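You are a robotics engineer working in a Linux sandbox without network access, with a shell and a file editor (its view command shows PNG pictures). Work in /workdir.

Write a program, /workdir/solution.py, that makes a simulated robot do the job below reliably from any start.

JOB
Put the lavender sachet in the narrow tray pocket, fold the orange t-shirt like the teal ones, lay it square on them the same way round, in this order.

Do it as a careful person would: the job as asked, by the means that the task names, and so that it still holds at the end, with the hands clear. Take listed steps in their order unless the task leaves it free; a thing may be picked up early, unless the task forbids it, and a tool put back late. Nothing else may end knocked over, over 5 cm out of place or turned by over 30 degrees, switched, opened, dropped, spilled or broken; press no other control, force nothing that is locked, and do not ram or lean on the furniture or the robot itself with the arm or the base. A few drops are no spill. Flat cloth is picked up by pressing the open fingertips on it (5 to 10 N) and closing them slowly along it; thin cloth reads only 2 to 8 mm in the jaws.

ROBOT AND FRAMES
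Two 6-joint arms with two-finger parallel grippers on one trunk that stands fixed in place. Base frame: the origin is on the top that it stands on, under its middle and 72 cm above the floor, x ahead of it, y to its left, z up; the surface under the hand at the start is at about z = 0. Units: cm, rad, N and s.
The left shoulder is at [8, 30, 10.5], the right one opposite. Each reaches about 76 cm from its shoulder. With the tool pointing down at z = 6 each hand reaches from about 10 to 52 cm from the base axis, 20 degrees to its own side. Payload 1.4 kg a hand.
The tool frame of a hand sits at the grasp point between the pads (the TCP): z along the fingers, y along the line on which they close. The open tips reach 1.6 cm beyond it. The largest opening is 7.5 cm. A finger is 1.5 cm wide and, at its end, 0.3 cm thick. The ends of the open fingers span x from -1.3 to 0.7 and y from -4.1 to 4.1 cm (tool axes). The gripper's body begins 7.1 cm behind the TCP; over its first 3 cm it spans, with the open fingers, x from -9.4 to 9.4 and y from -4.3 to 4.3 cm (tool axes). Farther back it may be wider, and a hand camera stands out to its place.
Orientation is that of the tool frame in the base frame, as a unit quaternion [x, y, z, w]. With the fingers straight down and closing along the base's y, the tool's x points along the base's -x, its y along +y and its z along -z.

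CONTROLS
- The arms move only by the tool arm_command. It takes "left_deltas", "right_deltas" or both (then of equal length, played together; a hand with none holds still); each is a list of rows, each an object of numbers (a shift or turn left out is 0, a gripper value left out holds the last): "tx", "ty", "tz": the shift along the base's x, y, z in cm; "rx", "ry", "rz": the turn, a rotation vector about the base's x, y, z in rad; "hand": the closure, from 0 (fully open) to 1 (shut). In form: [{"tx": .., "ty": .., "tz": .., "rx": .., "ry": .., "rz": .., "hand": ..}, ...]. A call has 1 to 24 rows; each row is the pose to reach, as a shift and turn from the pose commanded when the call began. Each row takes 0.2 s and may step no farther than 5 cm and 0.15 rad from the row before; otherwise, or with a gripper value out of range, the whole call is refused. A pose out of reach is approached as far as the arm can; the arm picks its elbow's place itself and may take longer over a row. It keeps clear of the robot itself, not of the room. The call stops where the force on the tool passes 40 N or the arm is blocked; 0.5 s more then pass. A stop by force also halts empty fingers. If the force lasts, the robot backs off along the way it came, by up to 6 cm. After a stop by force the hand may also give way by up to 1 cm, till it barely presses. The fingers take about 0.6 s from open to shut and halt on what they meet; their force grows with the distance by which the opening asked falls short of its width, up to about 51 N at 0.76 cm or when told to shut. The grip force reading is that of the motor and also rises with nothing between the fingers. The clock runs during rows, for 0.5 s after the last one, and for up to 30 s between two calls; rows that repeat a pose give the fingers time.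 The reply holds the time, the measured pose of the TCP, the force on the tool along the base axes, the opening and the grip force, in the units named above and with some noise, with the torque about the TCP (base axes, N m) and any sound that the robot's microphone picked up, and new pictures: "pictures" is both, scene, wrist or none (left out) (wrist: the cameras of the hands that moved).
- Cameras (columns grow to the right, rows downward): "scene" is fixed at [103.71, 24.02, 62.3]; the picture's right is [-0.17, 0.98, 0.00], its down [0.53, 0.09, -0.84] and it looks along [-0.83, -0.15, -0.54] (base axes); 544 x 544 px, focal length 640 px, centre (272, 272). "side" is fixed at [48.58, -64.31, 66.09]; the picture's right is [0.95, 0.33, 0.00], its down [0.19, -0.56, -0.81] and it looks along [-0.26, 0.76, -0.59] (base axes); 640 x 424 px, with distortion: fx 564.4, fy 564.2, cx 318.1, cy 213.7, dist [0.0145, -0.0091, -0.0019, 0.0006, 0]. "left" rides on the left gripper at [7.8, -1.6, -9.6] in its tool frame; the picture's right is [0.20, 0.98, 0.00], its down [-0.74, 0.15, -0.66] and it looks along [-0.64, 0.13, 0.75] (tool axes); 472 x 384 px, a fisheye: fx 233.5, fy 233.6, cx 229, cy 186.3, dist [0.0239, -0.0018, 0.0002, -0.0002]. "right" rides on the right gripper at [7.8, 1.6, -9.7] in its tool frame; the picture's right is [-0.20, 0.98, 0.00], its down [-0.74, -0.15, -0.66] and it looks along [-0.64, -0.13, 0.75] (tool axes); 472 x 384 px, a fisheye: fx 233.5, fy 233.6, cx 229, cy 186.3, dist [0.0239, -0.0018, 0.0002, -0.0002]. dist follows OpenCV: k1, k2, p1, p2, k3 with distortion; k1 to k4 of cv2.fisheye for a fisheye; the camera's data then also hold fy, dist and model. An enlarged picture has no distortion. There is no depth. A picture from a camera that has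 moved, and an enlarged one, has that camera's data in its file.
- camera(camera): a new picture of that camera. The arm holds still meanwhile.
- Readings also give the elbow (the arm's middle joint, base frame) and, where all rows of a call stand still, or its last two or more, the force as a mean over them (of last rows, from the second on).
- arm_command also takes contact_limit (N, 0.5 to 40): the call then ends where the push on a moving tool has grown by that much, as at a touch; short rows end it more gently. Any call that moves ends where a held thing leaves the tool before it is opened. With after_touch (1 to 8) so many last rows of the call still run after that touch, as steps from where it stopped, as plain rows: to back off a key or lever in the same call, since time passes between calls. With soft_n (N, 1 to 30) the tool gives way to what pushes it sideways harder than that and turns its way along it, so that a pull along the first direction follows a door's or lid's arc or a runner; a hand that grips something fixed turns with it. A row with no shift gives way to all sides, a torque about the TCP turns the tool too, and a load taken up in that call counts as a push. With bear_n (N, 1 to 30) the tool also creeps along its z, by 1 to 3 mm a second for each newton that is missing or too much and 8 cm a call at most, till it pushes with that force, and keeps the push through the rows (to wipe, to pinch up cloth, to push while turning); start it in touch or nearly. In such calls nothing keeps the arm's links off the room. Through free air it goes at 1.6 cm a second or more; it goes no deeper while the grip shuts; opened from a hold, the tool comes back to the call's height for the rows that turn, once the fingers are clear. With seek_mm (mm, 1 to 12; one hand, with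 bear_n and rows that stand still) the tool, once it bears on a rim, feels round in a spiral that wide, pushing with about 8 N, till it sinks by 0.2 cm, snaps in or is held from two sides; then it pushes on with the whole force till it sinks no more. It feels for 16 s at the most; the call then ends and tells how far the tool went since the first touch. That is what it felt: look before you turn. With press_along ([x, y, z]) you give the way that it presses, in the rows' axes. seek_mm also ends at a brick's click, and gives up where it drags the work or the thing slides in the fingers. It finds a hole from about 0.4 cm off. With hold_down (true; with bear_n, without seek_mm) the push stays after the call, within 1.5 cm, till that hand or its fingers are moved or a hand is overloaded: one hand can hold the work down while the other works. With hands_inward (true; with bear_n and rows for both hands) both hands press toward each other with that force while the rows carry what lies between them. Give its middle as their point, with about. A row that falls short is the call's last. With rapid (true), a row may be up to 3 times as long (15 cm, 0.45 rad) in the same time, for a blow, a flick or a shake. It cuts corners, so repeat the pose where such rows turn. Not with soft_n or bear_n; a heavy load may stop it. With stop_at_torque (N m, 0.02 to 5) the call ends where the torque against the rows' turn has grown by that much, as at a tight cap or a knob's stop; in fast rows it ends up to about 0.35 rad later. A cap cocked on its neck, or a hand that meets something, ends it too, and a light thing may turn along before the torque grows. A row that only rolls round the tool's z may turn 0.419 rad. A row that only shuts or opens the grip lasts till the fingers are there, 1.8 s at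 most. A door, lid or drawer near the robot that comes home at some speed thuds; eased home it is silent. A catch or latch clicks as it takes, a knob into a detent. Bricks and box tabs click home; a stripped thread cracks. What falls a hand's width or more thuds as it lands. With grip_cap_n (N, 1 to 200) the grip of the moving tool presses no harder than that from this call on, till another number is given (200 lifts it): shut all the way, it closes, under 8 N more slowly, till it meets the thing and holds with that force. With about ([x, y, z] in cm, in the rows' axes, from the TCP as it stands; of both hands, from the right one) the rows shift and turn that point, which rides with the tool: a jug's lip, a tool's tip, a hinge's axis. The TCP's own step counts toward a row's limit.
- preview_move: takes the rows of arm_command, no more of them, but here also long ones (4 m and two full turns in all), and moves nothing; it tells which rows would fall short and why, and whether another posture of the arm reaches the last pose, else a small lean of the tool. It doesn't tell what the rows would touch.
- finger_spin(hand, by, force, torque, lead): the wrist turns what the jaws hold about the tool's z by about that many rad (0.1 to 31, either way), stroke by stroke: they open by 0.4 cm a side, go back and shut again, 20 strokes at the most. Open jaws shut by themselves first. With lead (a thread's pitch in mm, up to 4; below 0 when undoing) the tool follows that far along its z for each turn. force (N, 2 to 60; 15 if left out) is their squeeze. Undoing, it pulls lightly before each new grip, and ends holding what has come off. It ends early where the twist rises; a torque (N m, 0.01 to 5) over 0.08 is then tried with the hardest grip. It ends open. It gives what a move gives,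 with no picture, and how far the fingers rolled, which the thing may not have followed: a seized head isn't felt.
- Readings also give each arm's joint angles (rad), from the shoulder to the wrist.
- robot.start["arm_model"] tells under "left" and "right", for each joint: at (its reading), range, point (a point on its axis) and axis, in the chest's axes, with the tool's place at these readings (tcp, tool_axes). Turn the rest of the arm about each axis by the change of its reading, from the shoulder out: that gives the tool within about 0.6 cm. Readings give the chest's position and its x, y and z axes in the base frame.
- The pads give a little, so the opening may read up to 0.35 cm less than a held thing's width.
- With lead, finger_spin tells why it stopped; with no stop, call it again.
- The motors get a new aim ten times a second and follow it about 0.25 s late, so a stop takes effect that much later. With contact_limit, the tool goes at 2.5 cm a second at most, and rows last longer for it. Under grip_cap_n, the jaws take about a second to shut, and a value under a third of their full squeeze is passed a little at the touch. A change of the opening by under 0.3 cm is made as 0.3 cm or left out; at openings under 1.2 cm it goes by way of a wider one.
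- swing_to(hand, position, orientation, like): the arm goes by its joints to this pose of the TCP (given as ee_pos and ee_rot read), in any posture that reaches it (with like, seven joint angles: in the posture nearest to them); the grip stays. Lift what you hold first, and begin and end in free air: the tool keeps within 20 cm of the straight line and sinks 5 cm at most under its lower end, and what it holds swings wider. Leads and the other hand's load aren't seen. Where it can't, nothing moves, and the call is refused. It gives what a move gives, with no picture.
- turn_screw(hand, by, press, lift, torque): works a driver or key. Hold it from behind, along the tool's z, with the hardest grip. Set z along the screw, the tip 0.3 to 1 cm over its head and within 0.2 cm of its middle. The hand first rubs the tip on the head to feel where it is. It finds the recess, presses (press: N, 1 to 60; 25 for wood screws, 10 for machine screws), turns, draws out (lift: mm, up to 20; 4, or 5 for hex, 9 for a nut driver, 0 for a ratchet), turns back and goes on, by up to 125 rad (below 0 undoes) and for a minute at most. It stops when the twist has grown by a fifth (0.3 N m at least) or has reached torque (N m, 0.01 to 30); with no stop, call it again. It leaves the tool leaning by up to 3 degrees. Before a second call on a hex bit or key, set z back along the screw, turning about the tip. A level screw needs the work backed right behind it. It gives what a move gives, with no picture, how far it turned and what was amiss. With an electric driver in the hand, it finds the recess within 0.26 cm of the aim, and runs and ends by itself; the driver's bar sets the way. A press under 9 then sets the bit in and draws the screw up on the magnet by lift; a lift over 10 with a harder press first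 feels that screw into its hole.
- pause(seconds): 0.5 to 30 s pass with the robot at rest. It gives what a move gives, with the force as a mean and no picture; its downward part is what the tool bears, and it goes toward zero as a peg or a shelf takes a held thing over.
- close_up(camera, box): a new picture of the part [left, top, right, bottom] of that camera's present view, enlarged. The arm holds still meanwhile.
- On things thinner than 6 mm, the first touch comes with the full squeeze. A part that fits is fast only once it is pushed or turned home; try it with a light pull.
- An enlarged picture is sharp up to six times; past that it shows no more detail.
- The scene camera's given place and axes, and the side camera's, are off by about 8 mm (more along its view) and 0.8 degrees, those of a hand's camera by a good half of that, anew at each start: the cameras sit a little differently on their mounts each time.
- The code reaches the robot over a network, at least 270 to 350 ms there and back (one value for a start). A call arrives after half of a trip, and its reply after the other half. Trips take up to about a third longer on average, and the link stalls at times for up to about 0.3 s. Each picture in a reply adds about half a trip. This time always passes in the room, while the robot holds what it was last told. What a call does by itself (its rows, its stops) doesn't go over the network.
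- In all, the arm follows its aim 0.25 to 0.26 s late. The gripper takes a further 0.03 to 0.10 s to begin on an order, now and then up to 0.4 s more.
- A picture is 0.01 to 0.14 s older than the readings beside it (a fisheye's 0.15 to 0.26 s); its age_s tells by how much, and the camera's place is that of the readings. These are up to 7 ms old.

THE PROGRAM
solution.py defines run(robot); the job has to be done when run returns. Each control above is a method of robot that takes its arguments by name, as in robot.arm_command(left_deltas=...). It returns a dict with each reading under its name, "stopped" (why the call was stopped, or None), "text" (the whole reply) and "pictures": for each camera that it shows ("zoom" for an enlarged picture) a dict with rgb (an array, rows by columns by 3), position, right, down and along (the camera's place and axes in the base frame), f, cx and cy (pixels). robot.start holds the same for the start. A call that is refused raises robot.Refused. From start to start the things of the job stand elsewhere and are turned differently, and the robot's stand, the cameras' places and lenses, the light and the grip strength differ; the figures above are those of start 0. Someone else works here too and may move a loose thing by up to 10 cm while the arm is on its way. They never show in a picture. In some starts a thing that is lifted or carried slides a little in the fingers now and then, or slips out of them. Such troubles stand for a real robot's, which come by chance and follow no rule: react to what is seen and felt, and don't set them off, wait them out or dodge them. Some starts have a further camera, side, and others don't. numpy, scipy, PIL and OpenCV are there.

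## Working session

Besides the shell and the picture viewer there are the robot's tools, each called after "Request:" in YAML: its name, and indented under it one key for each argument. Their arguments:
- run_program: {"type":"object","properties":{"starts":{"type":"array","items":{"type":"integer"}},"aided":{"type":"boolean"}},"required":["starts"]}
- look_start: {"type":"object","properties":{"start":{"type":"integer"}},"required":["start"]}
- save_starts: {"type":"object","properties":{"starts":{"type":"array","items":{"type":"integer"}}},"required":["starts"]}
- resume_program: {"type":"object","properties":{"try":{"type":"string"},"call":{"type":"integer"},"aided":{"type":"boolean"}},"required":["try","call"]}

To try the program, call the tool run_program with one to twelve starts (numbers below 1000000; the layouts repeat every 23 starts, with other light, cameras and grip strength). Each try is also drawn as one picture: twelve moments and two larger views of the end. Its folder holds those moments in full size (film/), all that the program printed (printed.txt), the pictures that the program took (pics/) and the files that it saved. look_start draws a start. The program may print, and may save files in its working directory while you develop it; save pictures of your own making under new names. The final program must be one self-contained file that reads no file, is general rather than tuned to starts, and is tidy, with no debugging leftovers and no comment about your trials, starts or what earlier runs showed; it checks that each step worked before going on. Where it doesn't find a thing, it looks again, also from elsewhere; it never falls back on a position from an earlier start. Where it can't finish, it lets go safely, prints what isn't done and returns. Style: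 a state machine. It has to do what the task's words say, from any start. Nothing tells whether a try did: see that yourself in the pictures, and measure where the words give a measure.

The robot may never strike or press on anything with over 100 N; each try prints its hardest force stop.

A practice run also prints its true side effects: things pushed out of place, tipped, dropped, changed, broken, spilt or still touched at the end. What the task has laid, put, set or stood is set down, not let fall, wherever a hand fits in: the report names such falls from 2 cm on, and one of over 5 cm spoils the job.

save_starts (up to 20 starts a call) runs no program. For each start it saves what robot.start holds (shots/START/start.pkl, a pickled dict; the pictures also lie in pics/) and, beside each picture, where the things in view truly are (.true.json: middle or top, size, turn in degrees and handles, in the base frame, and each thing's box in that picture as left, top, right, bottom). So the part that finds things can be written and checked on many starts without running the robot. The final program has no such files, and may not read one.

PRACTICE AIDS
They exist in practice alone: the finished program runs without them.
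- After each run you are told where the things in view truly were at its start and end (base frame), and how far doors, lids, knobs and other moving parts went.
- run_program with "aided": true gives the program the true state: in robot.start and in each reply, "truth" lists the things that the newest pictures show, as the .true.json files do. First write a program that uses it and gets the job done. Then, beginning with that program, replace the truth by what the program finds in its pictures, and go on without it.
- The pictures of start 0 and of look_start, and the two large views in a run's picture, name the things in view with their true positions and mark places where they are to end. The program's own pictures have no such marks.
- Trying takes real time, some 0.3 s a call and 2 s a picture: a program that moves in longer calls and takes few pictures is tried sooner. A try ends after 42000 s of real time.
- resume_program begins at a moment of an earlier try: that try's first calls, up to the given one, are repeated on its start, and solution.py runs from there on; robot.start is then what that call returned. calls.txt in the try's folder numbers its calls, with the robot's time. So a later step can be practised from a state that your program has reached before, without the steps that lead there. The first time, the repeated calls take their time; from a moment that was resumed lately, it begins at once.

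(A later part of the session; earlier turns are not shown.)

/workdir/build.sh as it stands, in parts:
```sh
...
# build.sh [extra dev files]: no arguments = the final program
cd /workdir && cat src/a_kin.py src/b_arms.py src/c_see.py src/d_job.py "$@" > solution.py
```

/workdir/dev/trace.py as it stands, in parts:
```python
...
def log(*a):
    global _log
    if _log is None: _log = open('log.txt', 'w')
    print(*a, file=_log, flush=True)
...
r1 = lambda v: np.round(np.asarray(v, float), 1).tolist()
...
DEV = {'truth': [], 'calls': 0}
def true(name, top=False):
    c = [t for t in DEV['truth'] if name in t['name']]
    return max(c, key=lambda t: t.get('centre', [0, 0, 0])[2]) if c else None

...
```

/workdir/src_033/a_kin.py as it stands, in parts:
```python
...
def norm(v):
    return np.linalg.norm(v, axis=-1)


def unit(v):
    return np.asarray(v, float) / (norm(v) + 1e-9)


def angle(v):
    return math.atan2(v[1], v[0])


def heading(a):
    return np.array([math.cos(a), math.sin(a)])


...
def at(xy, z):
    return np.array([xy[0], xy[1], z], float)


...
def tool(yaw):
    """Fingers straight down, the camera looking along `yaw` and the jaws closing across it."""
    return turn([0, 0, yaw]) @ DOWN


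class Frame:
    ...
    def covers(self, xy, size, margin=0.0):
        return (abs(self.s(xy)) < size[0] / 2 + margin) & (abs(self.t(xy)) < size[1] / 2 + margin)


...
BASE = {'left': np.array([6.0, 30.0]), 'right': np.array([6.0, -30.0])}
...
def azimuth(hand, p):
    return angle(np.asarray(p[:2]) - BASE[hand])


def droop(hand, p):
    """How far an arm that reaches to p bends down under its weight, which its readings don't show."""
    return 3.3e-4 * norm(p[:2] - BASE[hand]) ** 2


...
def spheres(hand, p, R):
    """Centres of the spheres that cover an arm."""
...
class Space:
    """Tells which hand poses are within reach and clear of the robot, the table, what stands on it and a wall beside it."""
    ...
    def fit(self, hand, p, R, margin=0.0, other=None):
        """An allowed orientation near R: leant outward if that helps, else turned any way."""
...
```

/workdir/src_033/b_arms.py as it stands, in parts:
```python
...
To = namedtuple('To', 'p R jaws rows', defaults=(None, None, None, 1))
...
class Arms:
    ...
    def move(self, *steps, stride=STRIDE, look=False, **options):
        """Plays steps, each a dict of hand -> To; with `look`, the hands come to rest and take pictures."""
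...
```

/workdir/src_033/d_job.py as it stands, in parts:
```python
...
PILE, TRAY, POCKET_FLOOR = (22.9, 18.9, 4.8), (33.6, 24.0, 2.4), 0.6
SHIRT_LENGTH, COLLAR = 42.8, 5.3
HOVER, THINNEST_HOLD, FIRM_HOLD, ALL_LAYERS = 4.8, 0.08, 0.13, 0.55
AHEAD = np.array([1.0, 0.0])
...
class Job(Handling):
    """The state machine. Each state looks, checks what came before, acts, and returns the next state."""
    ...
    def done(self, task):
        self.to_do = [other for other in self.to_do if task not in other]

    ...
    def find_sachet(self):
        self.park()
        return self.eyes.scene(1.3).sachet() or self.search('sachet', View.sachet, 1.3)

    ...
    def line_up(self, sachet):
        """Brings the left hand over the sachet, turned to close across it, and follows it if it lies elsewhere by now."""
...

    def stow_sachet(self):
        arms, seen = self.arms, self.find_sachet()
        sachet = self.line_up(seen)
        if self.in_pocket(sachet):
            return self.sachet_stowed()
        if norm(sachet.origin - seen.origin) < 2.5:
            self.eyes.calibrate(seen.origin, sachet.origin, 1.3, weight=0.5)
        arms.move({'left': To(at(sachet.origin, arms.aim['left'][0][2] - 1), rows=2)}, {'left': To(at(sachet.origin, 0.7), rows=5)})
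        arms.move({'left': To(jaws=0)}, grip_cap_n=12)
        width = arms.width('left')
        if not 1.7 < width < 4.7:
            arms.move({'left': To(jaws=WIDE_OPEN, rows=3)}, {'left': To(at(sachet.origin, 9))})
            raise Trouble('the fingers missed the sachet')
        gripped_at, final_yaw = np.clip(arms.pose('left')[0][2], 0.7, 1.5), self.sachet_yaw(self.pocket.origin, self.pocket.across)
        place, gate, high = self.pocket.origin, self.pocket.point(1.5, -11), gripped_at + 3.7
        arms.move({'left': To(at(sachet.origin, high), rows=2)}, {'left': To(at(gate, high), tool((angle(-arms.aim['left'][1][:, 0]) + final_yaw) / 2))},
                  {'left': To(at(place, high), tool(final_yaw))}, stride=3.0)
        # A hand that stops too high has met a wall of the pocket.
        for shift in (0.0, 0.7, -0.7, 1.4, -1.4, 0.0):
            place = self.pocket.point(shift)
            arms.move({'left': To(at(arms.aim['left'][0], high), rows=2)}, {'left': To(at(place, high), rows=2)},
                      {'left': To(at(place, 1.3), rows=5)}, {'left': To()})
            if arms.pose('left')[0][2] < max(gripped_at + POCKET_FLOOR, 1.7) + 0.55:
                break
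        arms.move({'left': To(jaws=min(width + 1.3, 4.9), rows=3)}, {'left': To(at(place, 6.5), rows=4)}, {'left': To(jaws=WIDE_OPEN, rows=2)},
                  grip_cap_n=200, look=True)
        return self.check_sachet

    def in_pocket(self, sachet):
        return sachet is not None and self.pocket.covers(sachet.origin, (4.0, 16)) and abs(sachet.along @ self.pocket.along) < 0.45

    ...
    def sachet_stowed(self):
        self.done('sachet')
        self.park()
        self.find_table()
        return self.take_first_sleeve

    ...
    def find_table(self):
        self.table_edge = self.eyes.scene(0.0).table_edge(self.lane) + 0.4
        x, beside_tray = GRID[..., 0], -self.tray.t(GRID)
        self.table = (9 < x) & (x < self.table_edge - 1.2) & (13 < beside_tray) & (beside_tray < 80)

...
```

```bash
cd /workdir && cut -c1-260 runs/033_start378/log.txt | head -70; ls runs/033_start378 runs/033_start378/pics
```

```text
VARIANT tip 14.5 lift 5.0
CAMERA scene
STATE survey frame None
[1.6 real 4] n4 gap41.8 l cmd[26.0, 26.0, 19.0] at[26.5, 26.0, 18.8] Fz3.9 w7.49 r cmd[26.0, -26.0, 19.0] at[26.4, -26.2, 19.5] Fz1.4 w7.49 
  PIC 2 survey scene scene
  PILE err s 0.4 t 0.8 yaw 0.6 pocket 0.4
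  PIC 3 survey - left
[4.3 real 8] n6 gap41.7 l cmd[40.4, 25.7, 9.0] at[40.2, 25.9, 8.6] Fz-2.2 w7.49 left
  PILE err s -0.8 t -0.1 yaw 0.6 pocket -0.8
  CAL [45.4, 25.6] moved [-1.3, -0.9] w 1.0 
  PIC 4 survey - left
[8.6 real 12] n16 gap38.7 l cmd[49.1, 24.6, 6.0] at[48.9, 24.7, 6.1] Fz0.1 w7.49 left
  POCKET err s 0.4 yaw -1.3
STATE stow_sachet frame None
[12.1 real 9] n11 gap38.6 l cmd[26.0, 15.0, 19.0] at[26.4, 14.6, 19.2] Fz0.0 w7.49 r cmd[26.0, -37.0, 19.0] at[25.7, -36.8, 18.8] Fz-2.2 w7.49 
  PIC 6 stow_sachet scene scene
  PIC 7 stow_sachet - left
[16.2 real 12] n13 gap35.7 l cmd[53.5, 7.7, 5.4] at[53.3, 7.3, 5.2] Fz2.3 w7.49 left
  PIC 8 stow_sachet - left
[18.5 real 7] n6 gap35.8 l cmd[57.4, 5.9, 5.4] at[57.3, 5.7, 4.7] Fz1.4 w7.49 left
  PIC 9 stow_sachet - left
[20.8 real 7] n6 gap35.9 l cmd[60.9, 4.3, 5.4] at[60.8, 3.9, 5.4] Fz0.4 w7.49 left
[23.3 real 5] n7 gap36.2 l cmd[61.2, 4.5, 0.7] at[61.0, 4.3, 2.0] Fz6.8 w7.49 
[30.9 real 21] n1 gap36.8 l cmd[61.2, 4.5, 0.7] at[62.0, 4.0, 2.4] Fz1.2 w0.0 
[33.0 real 6] n5 gap36.3 l cmd[61.2, 4.5, 9.0] at[61.1, 4.9, 9.0] Fz-1.5 w7.49 
TROUBLE stow_sachet the fingers missed the sachet
[35.7 real 7] n9 gap35.5 l cmd[26.0, 15.0, 19.0] at[26.5, 15.1, 19.0] Fz4.3 w7.49 r cmd[26.0, -37.0, 19.0] at[25.8, -36.9, 18.9] Fz-1.4 w7.49 
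STATE stow_sachet frame None
  PIC 14 stow_sachet scene scene
  PIC 15 stow_sachet - left
[39.9 real 10] n14 gap35.5 l cmd[64.5, 3.4, 5.4] at[64.4, 3.4, 5.4] Fz1.5 w7.49 left
  PIC 16 stow_sachet - left
[42.0 real 6] n5 gap36.8 l cmd[63.2, 4.5, 5.4] at[63.0, 4.5, 4.5] Fz0.0 w7.49 left
  CAL [64.5, 3.4] moved [-1.4, 1.1] w 0.5 
[44.5 real 6] n7 gap36.9 l cmd[63.2, 4.5, 0.7] at[63.1, 4.5, 2.3] Fz7.1 w7.49 
[50.4 real 16] n1 gap37.5 l cmd[63.2, 4.5, 0.7] at[63.6, 4.4, 2.0] Fz1.3 w0.0 
[53.0 real 7] n5 gap36.8 l cmd[63.2, 4.5, 9.0] at[63.4, 4.8, 9.3] Fz-4.0 w7.49 
TROUBLE stow_sachet the fingers missed the sachet
[55.9 real 7] n10 gap35.7 l cmd[26.0, 15.0, 19.0] at[26.6, 15.0, 19.2] Fz4.4 w7.49 r cmd[26.0, -37.0, 19.0] at[25.8, -36.9, 18.9] Fz-1.1 w7.49 
STATE stow_sachet frame None
  PIC 21 stow_sachet scene scene
  PIC 22 stow_sachet - right left
[59.2 real 10] n9 gap44.4 l cmd[46.0, 40.0, 15.0] at[46.0, 39.6, 15.2] Fz-3.2 w7.49 r cmd[26.0, -37.0, 19.0] at[25.8, -36.9, 18.9] Fz-1.9 w7.49 right/left
  PIC 23 stow_sachet - right left
[61.4 real 8] n5 gap50.8 l cmd[32.0, 40.0, 15.0] at[32.4, 40.0, 15.2] Fz3.4 w7.49 r cmd[26.0, -37.0, 19.0] at[25.8, -36.9, 18.9] Fz-0.1 w7.49 right/left
  PIC 24 stow_sachet - right left
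[64.1 real 9] n7 gap49.4 l cmd[46.0, 22.0, 15.0] at[46.0, 22.0, 15.1] Fz-3.8 w7.49 r cmd[26.0, -37.0, 19.0] at[25.8, -36.9, 18.9] Fz-1.8 w7.49 right/left
  PIC 25 stow_sachet - right left
[66.4 real 8] n5 gap45.8 l cmd[32.0, 22.0, 15.0] at[32.4, 22.0, 14.7] Fz2.0 w7.49 r cmd[26.0, -37.0, 19.0] at[25.8, -36.9, 18.9] Fz0.2 w7.49 right/left
  PIC 26 stow_sachet - right left
[69.0 real 8] n7 gap33.2 l cmd[46.0, 4.0, 15.0] at[45.9, 4.2, 15.5] Fz-5.7 w7.49 r cmd[26.0, -37.0, 19.0] at[25.8, -36.9, 18.9] Fz-1.0 w7.49 right/left
  PIC 27 stow_sachet - right left
[71.3 real 8] n5 gap27.1 l cmd[32.0, 4.0, 15.0] at[32.4, 4.0, 14.7] Fz2.2 w7.49 r cmd[26.0, -37.0, 19.0] at[25.8, -36.9, 18.9] Fz-0.6 w7.49 right/left
  PIC 28 stow_sachet - right left
[74.3 real 10] n9 gap19.3 l cmd[26.0, 15.0, 19.0] at[26.4, 14.6, 19.1] Fz2.9 w7.49 r cmd[46.0, -14.0, 15.0] at[46.0, -14.4, 15.2] Fz-4.7 w7.49 right/left
  PIC 29 stow_sachet - right left
[76.6 real 7] n5 gap15.8 l cmd[26.0, 15.0, 19.0] at[26.4, 14.6, 19.1] Fz3.7 w7.49 r cmd[32.0, -14.0, 15.0] at[32.3, -14.2, 14.9] Fz2.3 w7.49 right/left
  PIC 30 stow_sachet - right left
[79.2 real 9] n7 gap19.9 l cmd[26.0, 15.0, 19.0] at[26.4, 14.7, 19.0] Fz2.1 w7.49 r cmd[46.0, -32.0, 15.0] at[45.9, -32.1, 15.2] Fz-3.8 w7.49 right/left
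  PIC 31 stow_sachet - right left
[81.5 real 8] n5 gap35.2 l cmd[26.0, 15.0, 19.0] at[26.4, 14.7, 19.0] Fz2.5 w7.49 r cmd[32.0, -32.0, 15.0] at[32.7, -31.8, 15.4] Fz3.2 w7.49 right/left
TROUBLE stow_sachet the sachet is not in sight
[83.2 real 4] n2 gap37.3 l cmd[26.0, 15.0, 19.0] at[26.4, 14.7, 19.0] Fz2.2 w7.49 r cmd[26.0, -37.0, 19.0] at[26.4, -36.6, 19.0] Fz3.4 w7.49 
STATE stow_sachet frame None
  PIC 33 stow_sachet scene scene
  PIC 34 stow_sachet - right left
[86.5 real 9] n9 gap44.4 l cmd[46.0, 40.0, 15.0] at[45.8, 39.7, 15.0] Fz-4.7 w7.49 r cmd[26.0, -37.0, 19.0] at[26.4, -36.7, 18.9] Fz1.5 w7.49 right/left
  PIC 35 stow_sachet - right left
[88.7 real 7] n5 gap50.8 l cmd[32.0, 40.0, 15.0] at[32.2, 40.0, 14.9] Fz3.3 w7.49 r cmd[26.0, -37.0, 19.0] at[26.4, -36.7, 18.9] Fz2.5 w7.49 right/left
  PIC 36 stow_sachet - right left
runs/033_start378:
calls.txt
film
film.png
log.txt
pics
printed.txt
solution.py

runs/033_start378/pics:
000_left.json
000_left.png
000_right.json
000_right.png
000_scene.json
000_scene.png
000_side.json
000_side.png
002_scene.json
002_scene.png
003_left.json
003_left.png
004_left.json
004_left.png
007_scene.json
007_scene.png
008_left.json
008_left.png
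009_left.json
009_left.png
011_left.json
011_left.png
017_scene.json
017_scene.png
018_left.json
018_left.png
019_left.json
019_left.png
027_scene.json
027_scene.png
028_left.json
028_left.png
028_right.json
028_right.png
029_left.json
029_left.png
029_right.json
029_right.png
031_left.json
031_left.png
031_right.json
031_right.png
032_left.json
032_left.png
032_right.json
032_right.png
033_left.json
033_left.png
033_right.json
033_right.png
035_left.json
035_left.png
035_right.json
035_right.png
036_left.json
036_left.png
036_right.json
036_right.png
038_left.json
038_left.png
038_right.json
038_right.png
039_left.json
039_left.png
039_right.json
039_right.png
040_left.json
040_left.png
040_right.json
040_right.png
043_scene.json
043_scene.png
044_left.json
044_left.png
044_right.json
044_right.png
045_left.json
045_left.png
045_right.json
045_right.png
047_left.json
047_left.png
047_right.json
047_right.png
048_left.json
048_left.png
048_right.json
048_right.png
049_left.json
049_left.png
049_right.json
049_right.png
051_left.json
051_left.png
051_right.json
051_right.png
052_left.json
052_left.png
052_right.json
052_right.png
054_left.json
054_left.png
054_right.json
054_right.png
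055_left.json
055_left.png
055_right.json
055_right.png
056_left.json
056_left.png
056_right.json
056_right.png
```

```bash
cd /workdir && cp -r src src_033b && python - <<'E'
import re
p='src/d_job.py'; s=open(p).read()
s=s.replace('''    def stow_sachet(self):
        arms, seen = self.arms, self.find_sachet()
        sachet = self.line_up(seen)
        if self.in_pocket(sachet):
            return self.sachet_stowed()
''','''    def nearer_place(self, xy):
        """A place clear of the tray, toward the left arm from xy, at which that hand can point down."""
        places = [xy - by * heading(azimuth('left', xy) + swerve) for swerve in (0, 0.2, 0.4, 0.6) for by in range(2, 17)]
        return min([xy] + [p for p in places if not self.tray.covers(p, TRAY, 4.5)],
                   key=lambda p: max(norm(p - BASE['left']), 50) + 0.2 * norm(p - xy))

    def rake(self, sachet, place):
        """Lowers the fingers behind the sachet and draws it to a place."""
        out = unit(sachet.origin - place)
        behind = (3.1 * abs(out @ sachet.along) + 2.0 * abs(out @ sachet.across)) * out

        def step(xy, z, rows=1):
            return {'left': To(at(xy, z + droop('left', xy)), tool(azimuth('left', xy)), 3.0, rows)}

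        start, end = sachet.origin + behind + 2.8 * out, place + behind + 1.2 * out
        self.arms.move(step(sachet.origin, 6), step(start, 5), step(start, 0.6, 4), step(end, 0.6, 10), step(end + 1.5 * out, 7, 3))

    def stow_sachet(self):
        arms, seen = self.arms, self.find_sachet()
        sachet = self.line_up(seen)
        if self.in_pocket(sachet):
            return self.sachet_stowed()
        nearer = self.nearer_place(sachet.origin)
        if norm(sachet.origin - BASE['left']) > max(LEVEL_REACH, norm(nearer - BASE['left']) + 2.5):
            self.rake(sachet, nearer)
            return self.stow_sachet
''')
s=s.replace('''HOVER, THINNEST_HOLD,''','''LEVEL_REACH = 55.5
HOVER, THINNEST_HOLD,''')
open(p,'w').write(s)
E
cat > dev/v034.py <<'E'

FAR = {0: (60.5, -0.45, 0), 1: (60, -0.5, 45), 2: (58.5, -0.55, 90), 3: (60, -0.45, -45), 4: (57.5, -0.45, 10), 5: (63.5, -0.42, 20),
       6: (59, -0.5, 70), 8: (61, -0.5, -20), 11: (61, -0.42, 0), 16: (64.5, -0.5, -10), 14: (57, -0.3, 0)}
def variants(job, n): DEV['far'] = None if n == 378 else FAR.get(n % 23)

_stow = Job.stow_sachet
def stow_sachet(self):
    s = true('sachet'); log('  SACHET', s and (s['centre'], s['yaw'], s['tilt'], r1(norm(np.array(s['centre'][:2]) - BASE['left']))))
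    if DEV.get('far'):
        r, az, skew = DEV.pop('far'); arms = self.arms; self.find_table()
        sachet = self.line_up(self.find_sachet())
        arms.move({'left': To(at(sachet.origin, 4.4), rows=2)}, {'left': To(at(sachet.origin, 0.7), rows=5)})
        arms.move({'left': To(jaws=0)}, grip_cap_n=12)
        place = BASE['left'] + r * heading(az); place[0] = min(place[0], self.table_edge - 3.3)
        yaw = az + math.radians(skew) + (math.pi / 2 if skew <= 0 else -math.pi / 2)
        arms.move({'left': To(at(sachet.origin, 5), rows=2)}, {'left': To(at(place, 5.5), tool(yaw))}, {'left': To(at(place, 2.6), rows=4)}, stride=3.0)
        arms.move({'left': To(jaws=6.0, rows=4)}, {'left': To(at(place, 8), rows=3)}, grip_cap_n=200, look=True)
        log('  PLACED', r1(place), 'edge', r1(self.table_edge)); self.table = None
        return self.stow_sachet
    return _stow(self)
Job.stow_sachet = stow_sachet

_rake = Job.rake
def rake(self, sachet, place):
    s = true('sachet'); log('  RAKE', r1(sachet.origin), '->', r1(place), 'true', s['centre'], s['yaw']); _rake(self, sachet, place)
Job.rake = rake

def stowed(self):
    self.done('sachet'); s = true('sachet'); log('  STOWED', s['centre'], s['yaw'], s['tilt']); print('stowed', self.arms.reading['time_s']); raise Stop
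Job.sachet_stowed = stowed
DEV['retrace'] = ('stow_sachet',)
LIMIT = 130
E
./build.sh dev/trace.py dev/v034.py && python - <<'E'
import math,numpy as np
exec(open('/workdir/src/a_kin.py').read())
sp=Space()
for r in (50,53,55.5,58,61,64,67,70,72):
    p=at(BASE['left']+r*heading(-0.45),0); p[2]=0.6+droop('left',p)
    try:
        R=sp.fit('left',p,tool(-0.45),0.02); print(r, round(math.acos(-R[2,2]),2), round(R[2,1],2), round(angle(-R[:,0]),2), np.round(spheres('left',p,R)[-1],1))
    except Trouble as e: print(r,e)
E
```

```text
50 0.17 -0.0 -0.45 [41.6 10.9 11.9]
53 0.3 -0.0 -0.45 [43.2 10.2 10.7]
55.5 0.4 -0.0 -0.45 [44.6  9.4  9.7]
58 0.47 -0.0 -0.45 [46.4  8.6  8.9]
61 0.6 -0.0 -0.45 [48.4  7.6  7.4]
64 0.7 0.0 -0.45 [50.6  6.6  6.2]
67 0.82 -0.0 -0.45 [52.9  5.4  4.6]
70 0.95 -0.0 -0.45 [55.5  4.2  2.9]
72 1.04 -0.2 -0.06 [56.9  2.3  2.3]
```

Request:
run_program:
  starts: [378,391,392,393,394,395,396,397,399,402,405,407]
  aided: true

```text
start 378: the program ran to its end; ended at 31 s after 12 calls; force stops 0; side effects: none; picture: runs/034_start378/film.png
truly, at the start (base frame, cm): lavender sachet middle [53.1, 7.5, 1.1], turned 98.0 degrees; narrow tray pocket top [49.9, 24.5, 0.6], turned 87.0 degrees; orange t-shirt middle [32.9, -22.5, 3.2], its own corners (two of the hem, then the upper outer ends) [[40.8, -21.9, 0.1], [33.6, -22.9, 0.1], [27.7, -12.8, 0.1], [38.6, -30.1, 0.1]], the middle of its top edge [24.5, -20.5, 0.5], 21% lying open; folded teal t-shirt middle [33.5, 25.1, 3.7], turned 88.0 degrees; laundry tray middle [36.6, 25.2, 1.2], turned 87.0 degrees; folded teal t-shirt middle [33.3, 25.7, 1.6], turned 87.0 degrees
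truly, at the end (base frame, cm): lavender sachet middle [50.1, 24.1, 1.7], turned 84.0 degrees; narrow tray pocket top [50.0, 24.5, 0.6], turned 87.0 degrees; orange t-shirt middle [32.9, -22.5, 3.2], its own corners (two of the hem, then the upper outer ends) [[40.8, -21.9, 0.1], [33.6, -22.9, 0.1], [27.7, -12.8, 0.1], [38.6, -30.1, 0.1]], the middle of its top edge [24.5, -20.5, 0.5], 21% lying open; laundry tray middle [36.8, 25.2, 1.2], turned 87.0 degrees; folded teal t-shirt middle [33.6, 25.1, 3.7], turned 88.0 degrees; folded teal t-shirt middle [33.4, 25.7, 1.6], turned 87.0 degrees
stowed 30.6
time limit

start 391: the program ran to its end; ended at 69 s after 25 calls; force stops 0; side effects: none; picture: runs/034_start391/film.png
truly, at the start (base frame, cm): lavender sachet middle [51.0, 12.0, 1.1], turned 100.0 degrees; narrow tray pocket top [47.3, 30.2, 0.6], turned 91.0 degrees; orange t-shirt middle [28.8, -18.3, 3.2], its own corners (two of the hem, then the upper outer ends) [[36.7, -18.8, 0.1], [29.4, -18.7, 0.1], [25.1, -7.9, 0.1], [33.3, -26.6, 0.1]], the middle of its top edge [20.7, -15.1, 0.5], 21% lying open; folded teal t-shirt middle [30.9, 29.8, 3.7], turned 91.0 degrees; laundry tray middle [34.1, 30.0, 1.2], turned 91.0 degrees; folded teal t-shirt middle [30.6, 30.1, 1.6], turned 90.0 degrees
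truly, at the end (base frame, cm): lavender sachet middle [46.8, 30.1, 1.7], turned -91.0 degrees; narrow tray pocket top [47.3, 30.2, 0.6], turned 91.0 degrees; orange t-shirt middle [28.8, -18.3, 3.2], its own corners (two of the hem, then the upper outer ends) [[36.7, -18.8, 0.1], [29.4, -18.7, 0.1], [25.1, -7.9, 0.1], [33.3, -26.6, 0.1]], the middle of its top edge [20.7, -15.1, 0.5], 21% lying open; laundry tray middle [34.1, 30.0, 1.2], turned 91.0 degrees; folded teal t-shirt middle [30.9, 29.8, 3.7], turned 91.0 degrees; folded teal t-shirt middle [30.6, 30.1, 1.6], turned 90.0 degrees
stowed 68.3
time limit

start 392: the program ran to its end; ended at 132 s after 46 calls; force stops 0; side effects: none; picture: runs/034_start392/film.png
truly, at the start (base frame, cm): lavender sachet middle [50.2, 17.1, 1.1], turned 96.0 degrees; narrow tray pocket top [44.6, 34.4, 0.6], turned 84.0 degrees; orange t-shirt middle [34.2, -14.9, 3.2], its own corners (two of the hem, then the upper outer ends) [[42.0, -13.5, 0.1], [34.9, -15.1, 0.1], [28.2, -5.6, 0.1], [40.5, -21.9, 0.1]], the middle of its top edge [25.6, -13.6, 0.5], 21% lying open; laundry tray middle [31.4, 35.8, 1.2], turned 84.0 degrees; folded teal t-shirt middle [28.3, 35.9, 3.7], turned 84.0 degrees; folded teal t-shirt middle [28.2, 36.8, 1.6], turned 83.0 degrees
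truly, at the end (base frame, cm): lavender sachet middle [53.3, 4.5, 1.1], turned 65.0 degrees; narrow tray pocket top [44.6, 34.4, 0.6], turned 84.0 degrees; orange t-shirt middle [34.2, -14.9, 3.2], its own corners (two of the hem, then the upper outer ends) [[42.0, -13.5, 0.1], [34.9, -15.1, 0.1], [28.2, -5.6, 0.1], [40.5, -21.9, 0.1]], the middle of its top edge [25.6, -13.6, 0.5], 21% lying open; laundry tray middle [31.4, 35.8, 1.2], turned 84.0 degrees; folded teal t-shirt middle [28.3, 35.9, 3.7], turned 84.0 degrees; folded teal t-shirt middle [28.2, 36.8, 1.6], turned 83.0 degrees; bowl bottom middle [42.7, 33.3, -32.2], turned 90.0 degrees; blue lamp tank middle [41.2, 45.0, -33.4], turned 90.0 degrees; rubber ring middle [42.7, 25.2, -34.8], turned 90.0 degrees; cone disc middle [42.7, 17.1, -34.2], turned 90.0 degrees
stow_sachet: the fingers missed the sachet
stow_sachet: the fingers missed the sachet
time limit

start 393: the program ran to its end; ended at 63 s after 24 calls; force stops 0; side effects: none; picture: runs/034_start393/film.png
truly, at the start (base frame, cm): lavender sachet middle [51.3, 0.7, 1.1], turned 85.0 degrees; narrow tray pocket top [47.5, 21.4, 0.6], turned 92.0 degrees; orange t-shirt middle [36.3, -31.3, 3.2], its own corners (two of the hem, then the upper outer ends) [[44.1, -29.8, 0.1], [37.0, -31.5, 0.1], [30.1, -22.1, 0.1], [42.8, -38.2, 0.1]], the middle of its top edge [27.7, -30.1, 0.5], 20% lying open; folded teal t-shirt middle [31.2, 20.6, 3.7], turned 92.0 degrees; laundry tray middle [34.3, 20.9, 1.2], turned 92.0 degrees; folded teal t-shirt middle [30.7, 20.9, 1.6], turned 91.0 degrees
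truly, at the end (base frame, cm): lavender sachet middle [47.4, 21.0, 1.7], turned 91.0 degrees; narrow tray pocket top [47.5, 21.4, 0.6], turned 92.0 degrees; orange t-shirt middle [36.3, -31.3, 3.2], its own corners (two of the hem, then the upper outer ends) [[44.1, -29.8, 0.1], [37.0, -31.5, 0.1], [30.1, -22.1, 0.1], [42.8, -38.2, 0.1]], the middle of its top edge [27.7, -30.1, 0.5], 20% lying open; laundry tray middle [34.3, 20.9, 1.2], turned 92.0 degrees; folded teal t-shirt middle [31.2, 20.6, 3.7], turned 92.0 degrees; folded teal t-shirt middle [30.7, 20.9, 1.6], turned 91.0 degrees
stowed 62.7
time limit

start 394: the program ran to its end; ended at 57 s after 21 calls; force stops 0; side effects: none; picture: runs/034_start394/film.png
truly, at the start (base frame, cm): lavender sachet middle [48.7, 11.8, 1.1], turned 84.0 degrees; narrow tray pocket top [46.7, 31.2, 0.6], turned 94.0 degrees; orange t-shirt middle [37.5, -20.8, 3.2], its own corners (two of the hem, then the upper outer ends) [[45.4, -20.7, 0.1], [38.1, -21.2, 0.1], [33.0, -10.7, 0.1], [42.6, -28.8, 0.1]], the middle of its top edge [29.2, -18.2, 0.5], 20% lying open; folded teal t-shirt middle [30.4, 29.9, 3.7], turned 94.0 degrees; laundry tray middle [33.5, 30.3, 1.2], turned 94.0 degrees; folded teal t-shirt middle [29.9, 30.0, 1.6], turned 93.0 degrees; bulb guard middle [35.7, -33.3, -32.5], turned 90.0 degrees
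truly, at the end (base frame, cm): lavender sachet middle [47.0, 30.8, 1.7], turned 98.0 degrees; narrow tray pocket top [46.7, 31.2, 0.6], turned 94.0 degrees; orange t-shirt middle [37.5, -20.8, 3.2], its own corners (two of the hem, then the upper outer ends) [[45.4, -20.7, 0.1], [38.1, -21.2, 0.1], [33.0, -10.7, 0.1], [42.6, -28.8, 0.1]], the middle of its top edge [29.2, -18.2, 0.5], 20% lying open; laundry tray middle [33.5, 30.3, 1.2], turned 94.0 degrees; folded teal t-shirt middle [30.4, 29.9, 3.7], turned 94.0 degrees; folded teal t-shirt middle [29.9, 30.0, 1.6], turned 93.0 degrees; bowl bottom middle [42.7, 28.3, -32.2], turned 90.0 degrees; blue lamp tank middle [41.2, 40.0, -33.4], turned 90.0 degrees; cone disc middle [34.6, 28.3, -34.2], turned 90.0 degrees; wick burner middle [41.3, 50.0, -32.4], turned 90.0 degrees; rubber ring middle [42.7, 20.2, -34.8], turned 90.0 degrees; red lamp tank middle [32.4, 40.0, -33.4], turned 90.0 degrees; cone disc middle [34.6, 20.2, -34.2], turned 90.0 degrees
stowed 56.7
time limit

start 395: the program ran to its end; ended at 68 s after 25 calls; force stops 0; side effects: none; picture: runs/034_start395/film.png
truly, at the start (base frame, cm): lavender sachet middle [48.6, 10.5, 1.1], turned 80.0 degrees; narrow tray pocket top [46.8, 30.7, 0.6], turned 91.0 degrees; orange t-shirt middle [31.5, -18.8, 3.2], its own corners (two of the hem, then the upper outer ends) [[38.9, -21.7, 0.1], [32.0, -19.4, 0.1], [31.2, -7.8, 0.1], [33.3, -28.1, 0.1]], the middle of its top edge [24.9, -13.2, 0.5], 21% lying open; folded teal t-shirt middle [30.5, 30.1, 3.7], turned 92.0 degrees; laundry tray middle [33.6, 30.4, 1.2], turned 91.0 degrees; folded teal t-shirt middle [30.0, 30.4, 1.6], turned 91.0 degrees
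truly, at the end (base frame, cm): lavender sachet middle [46.4, 31.2, 1.7], turned 89.0 degrees; narrow tray pocket top [46.8, 30.7, 0.6], turned 91.0 degrees; orange t-shirt middle [31.5, -18.8, 3.2], its own corners (two of the hem, then the upper outer ends) [[38.9, -21.7, 0.1], [32.0, -19.4, 0.1], [31.2, -7.8, 0.1], [33.3, -28.1, 0.1]], the middle of its top edge [24.9, -13.2, 0.5], 21% lying open; laundry tray middle [33.6, 30.4, 1.2], turned 91.0 degrees; folded teal t-shirt middle [30.4, 30.1, 3.7], turned 92.0 degrees; folded teal t-shirt middle [30.0, 30.4, 1.6], turned 91.0 degrees; bowl bottom middle [42.7, 28.3, -32.2], turned 90.0 degrees
stowed 67.4
time limit

start 396: the program ran to its end; ended at 68 s after 25 calls; force stops 0; side effects: none; picture: runs/034_start396/film.png
truly, at the start (base frame, cm): lavender sachet middle [53.4, 8.0, 1.1], turned 92.0 degrees; narrow tray pocket top [49.7, 25.5, 0.6], turned 87.0 degrees; orange t-shirt middle [36.6, -24.0, 3.2], its own corners (two of the hem, then the upper outer ends) [[44.5, -24.0, 0.1], [37.2, -24.4, 0.1], [32.1, -13.9, 0.1], [41.7, -32.0, 0.1]], the middle of its top edge [28.3, -21.3, 0.5], 21% lying open; folded teal t-shirt middle [33.4, 26.1, 3.7], turned 88.0 degrees; laundry tray middle [36.5, 26.2, 1.2], turned 87.0 degrees; folded teal t-shirt middle [33.2, 26.7, 1.6], turned 87.0 degrees
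truly, at the end (base frame, cm): lavender sachet middle [50.1, 25.7, 1.7], turned 87.0 degrees; narrow tray pocket top [49.9, 25.5, 0.6], turned 87.0 degrees; orange t-shirt middle [36.6, -24.0, 3.2], its own corners (two of the hem, then the upper outer ends) [[44.5, -24.0, 0.1], [37.2, -24.4, 0.1], [32.1, -13.9, 0.1], [41.7, -32.0, 0.1]], the middle of its top edge [28.3, -21.3, 0.5], 21% lying open; laundry tray middle [36.6, 26.2, 1.2], turned 87.0 degrees; folded teal t-shirt middle [33.5, 26.1, 3.7], turned 88.0 degrees; folded teal t-shirt middle [33.3, 26.7, 1.6], turned 87.0 degrees
stowed 67.7
time limit

start 397: the program ran to its end; ended at 69 s after 26 calls; force stops 0; side effects: none; picture: runs/034_start397/film.png
truly, at the start (base frame, cm): lavender sachet middle [50.8, 12.0, 1.1], turned 87.0 degrees; narrow tray pocket top [46.4, 30.0, 0.6], turned 89.0 degrees; orange t-shirt middle [30.8, -14.8, 3.2], its own corners (two of the hem, then the upper outer ends) [[38.7, -15.8, 0.1], [31.4, -15.2, 0.1], [27.8, -4.2, 0.1], [34.8, -23.3, 0.1]], the middle of its top edge [23.0, -11.0, 0.5], 20% lying open; folded teal t-shirt middle [30.0, 30.0, 3.7], turned 90.0 degrees; laundry tray middle [33.1, 30.2, 1.2], turned 89.0 degrees; folded teal t-shirt middle [29.8, 30.5, 1.6], turned 89.0 degrees; bulb guard middle [35.7, -33.3, -32.5], turned 90.0 degrees
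truly, at the end (base frame, cm): lavender sachet middle [45.8, 27.4, 1.7], turned 84.0 degrees; narrow tray pocket top [46.4, 30.0, 0.6], turned 89.0 degrees; orange t-shirt middle [30.8, -14.8, 3.2], its own corners (two of the hem, then the upper outer ends) [[38.7, -15.8, 0.1], [31.4, -15.2, 0.1], [27.8, -4.2, 0.1], [34.8, -23.3, 0.1]], the middle of its top edge [23.0, -11.0, 0.5], 20% lying open; laundry tray middle [33.1, 30.2, 1.2], turned 89.0 degrees; folded teal t-shirt middle [30.0, 30.0, 3.7], turned 90.0 degrees; folded teal t-shirt middle [29.8, 30.5, 1.6], turned 89.0 degrees; bowl bottom middle [42.7, 28.3, -32.2], turned 90.0 degrees; blue lamp tank middle [41.2, 40.0, -33.4], turned 90.0 degrees; cone disc middle [34.6, 28.3, -34.2], turned 90.0 degrees; rubber ring middle [42.7, 20.2, -34.8], turned 90.0 degrees; cone disc middle [34.6, 20.2, -34.2], turned 90.0 degrees
stowed 68.8
time limit

start 399: the program ran to its end; ended at 56 s after 20 calls; force stops 0; side effects: none; picture: runs/034_start399/film.png
truly, at the start (base frame, cm): lavender sachet middle [49.2, 10.2, 1.1], turned 106.0 degrees; narrow tray pocket top [46.7, 30.5, 0.6], turned 92.0 degrees; orange t-shirt middle [35.1, -21.3, 3.2], its own corners (two of the hem, then the upper outer ends) [[43.0, -21.9, 0.1], [35.7, -21.7, 0.1], [31.5, -10.8, 0.1], [39.4, -29.7, 0.1]], the middle of its top edge [27.1, -17.9, 0.5], 20% lying open; folded teal t-shirt middle [30.3, 29.8, 3.7], turned 92.0 degrees; laundry tray middle [33.4, 30.1, 1.2], turned 92.0 degrees; folded teal t-shirt middle [29.8, 30.1, 1.6], turned 91.0 degrees
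truly, at the end (base frame, cm): lavender sachet middle [46.9, 30.9, 1.7], turned 90.0 degrees; narrow tray pocket top [46.7, 30.5, 0.6], turned 92.0 degrees; orange t-shirt middle [35.1, -21.3, 3.2], its own corners (two of the hem, then the upper outer ends) [[43.0, -21.9, 0.1], [35.7, -21.7, 0.1], [31.5, -10.8, 0.1], [39.4, -29.7, 0.1]], the middle of its top edge [27.1, -17.9, 0.5], 20% lying open; laundry tray middle [33.4, 30.1, 1.2], turned 92.0 degrees; folded teal t-shirt middle [30.3, 29.8, 3.7], turned 92.0 degrees; folded teal t-shirt middle [29.8, 30.1, 1.6], turned 91.0 degrees; bowl bottom middle [42.7, 28.3, -32.2], turned 90.0 degrees; blue lamp tank middle [41.2, 40.0, -33.4], turned 90.0 degrees; rubber ring middle [42.7, 20.2, -34.8], turned 90.0 degrees; wick burner middle [41.3, 50.0, -32.4], turned 90.0 degrees
stowed 55.9
time limit

start 402: the program ran to its end; ended at 69 s after 25 calls; force stops 0; side effects: none; picture: runs/034_start402/film.png
truly, at the start (base frame, cm): lavender sachet middle [51.2, 10.9, 1.1], turned 106.0 degrees; narrow tray pocket top [45.9, 29.4, 0.6], turned 89.0 degrees; orange t-shirt middle [39.3, -13.7, 3.2], its own corners (two of the hem, then the upper outer ends) [[47.2, -13.0, 0.1], [40.0, -14.1, 0.1], [34.0, -4.1, 0.1], [45.2, -21.2, 0.1]], the middle of its top edge [30.9, -11.8, 0.5], 20% lying open; folded teal t-shirt middle [29.5, 29.5, 3.7], turned 89.0 degrees; laundry tray middle [32.7, 29.7, 1.2], turned 89.0 degrees; folded teal t-shirt middle [29.3, 30.0, 1.6], turned 88.0 degrees
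truly, at the end (base frame, cm): lavender sachet middle [45.8, 29.5, 1.7], turned -93.0 degrees; narrow tray pocket top [45.9, 29.4, 0.6], turned 89.0 degrees; orange t-shirt middle [39.3, -13.7, 3.2], its own corners (two of the hem, then the upper outer ends) [[47.2, -13.0, 0.1], [40.0, -14.1, 0.1], [34.0, -4.1, 0.1], [45.2, -21.2, 0.1]], the middle of its top edge [30.9, -11.8, 0.5], 20% lying open; laundry tray middle [32.7, 29.7, 1.2], turned 89.0 degrees; folded teal t-shirt middle [29.5, 29.5, 3.7], turned 89.0 degrees; folded teal t-shirt middle [29.3, 30.0, 1.6], turned 88.0 degrees
stowed 68.3
time limit

start 405: the program ran to its end; ended at 57 s after 21 calls; force stops 0; side effects: none; picture: runs/034_start405/film.png
truly, at the start (base frame, cm): lavender sachet middle [48.5, 13.9, 1.1], turned 78.0 degrees; narrow tray pocket top [45.1, 35.9, 0.6], turned 91.0 degrees; orange t-shirt middle [34.5, -16.4, 3.2], its own corners (two of the hem, then the upper outer ends) [[42.2, -18.3, 0.1], [35.1, -17.0, 0.1], [32.7, -5.5, 0.1], [37.5, -25.4, 0.1]], the middle of its top edge [27.2, -11.8, 0.5], 21% lying open; laundry tray middle [31.9, 35.7, 1.2], turned 91.0 degrees; folded teal t-shirt middle [28.7, 35.4, 3.7], turned 91.0 degrees; folded teal t-shirt middle [28.4, 35.7, 1.6], turned 90.0 degrees
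truly, at the end (base frame, cm): lavender sachet middle [44.8, 35.4, 1.7], turned -87.0 degrees; narrow tray pocket top [45.1, 35.9, 0.6], turned 91.0 degrees; orange t-shirt middle [34.5, -16.4, 3.2], its own corners (two of the hem, then the upper outer ends) [[42.2, -18.3, 0.1], [35.1, -17.0, 0.1], [32.7, -5.5, 0.1], [37.5, -25.4, 0.1]], the middle of its top edge [27.2, -11.8, 0.5], 21% lying open; laundry tray middle [31.9, 35.7, 1.2], turned 91.0 degrees; folded teal t-shirt middle [28.7, 35.4, 3.7], turned 91.0 degrees; folded teal t-shirt middle [28.4, 35.7, 1.6], turned 90.0 degrees
stowed 56.8
time limit

start 407: the program ran to its end; ended at 108 s after 40 calls; force stops 0; side effects: none; picture: runs/034_start407/film.png
truly, at the start (base frame, cm): lavender sachet middle [53.4, 6.6, 1.1], turned 94.0 degrees; narrow tray pocket top [52.3, 24.0, 0.6], turned 90.0 degrees; orange t-shirt middle [32.4, -23.5, 3.2], its own corners (two of the hem, then the upper outer ends) [[39.7, -20.4, 0.1], [33.2, -23.6, 0.1], [24.5, -15.8, 0.1], [40.2, -28.9, 0.1]], the middle of its top edge [23.8, -24.1, 0.5], 21% lying open; folded teal t-shirt middle [35.9, 23.8, 3.7], turned 90.0 degrees; folded teal t-shirt middle [35.6, 24.2, 1.6], turned 89.0 degrees; laundry tray middle [39.0, 24.0, 1.2], turned 90.0 degrees
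truly, at the end (base frame, cm): lavender sachet middle [51.8, 24.2, 1.7], turned 93.0 degrees; narrow tray pocket top [52.3, 24.0, 0.6], turned 90.0 degrees; orange t-shirt middle [32.4, -23.5, 3.2], its own corners (two of the hem, then the upper outer ends) [[39.7, -20.4, 0.1], [33.2, -23.6, 0.1], [24.5, -15.8, 0.1], [40.2, -28.9, 0.1]], the middle of its top edge [23.8, -24.1, 0.5], 21% lying open; laundry tray middle [39.0, 24.0, 1.2], turned 90.0 degrees; folded teal t-shirt middle [35.9, 23.8, 3.7], turned 91.0 degrees; folded teal t-shirt middle [35.6, 24.2, 1.6], turned 89.0 degrees
stow_sachet: stopped in row 16 (left hand): the held thing left the tool; the commanded pose is now the measured one
stowed 107.6
time limit
```

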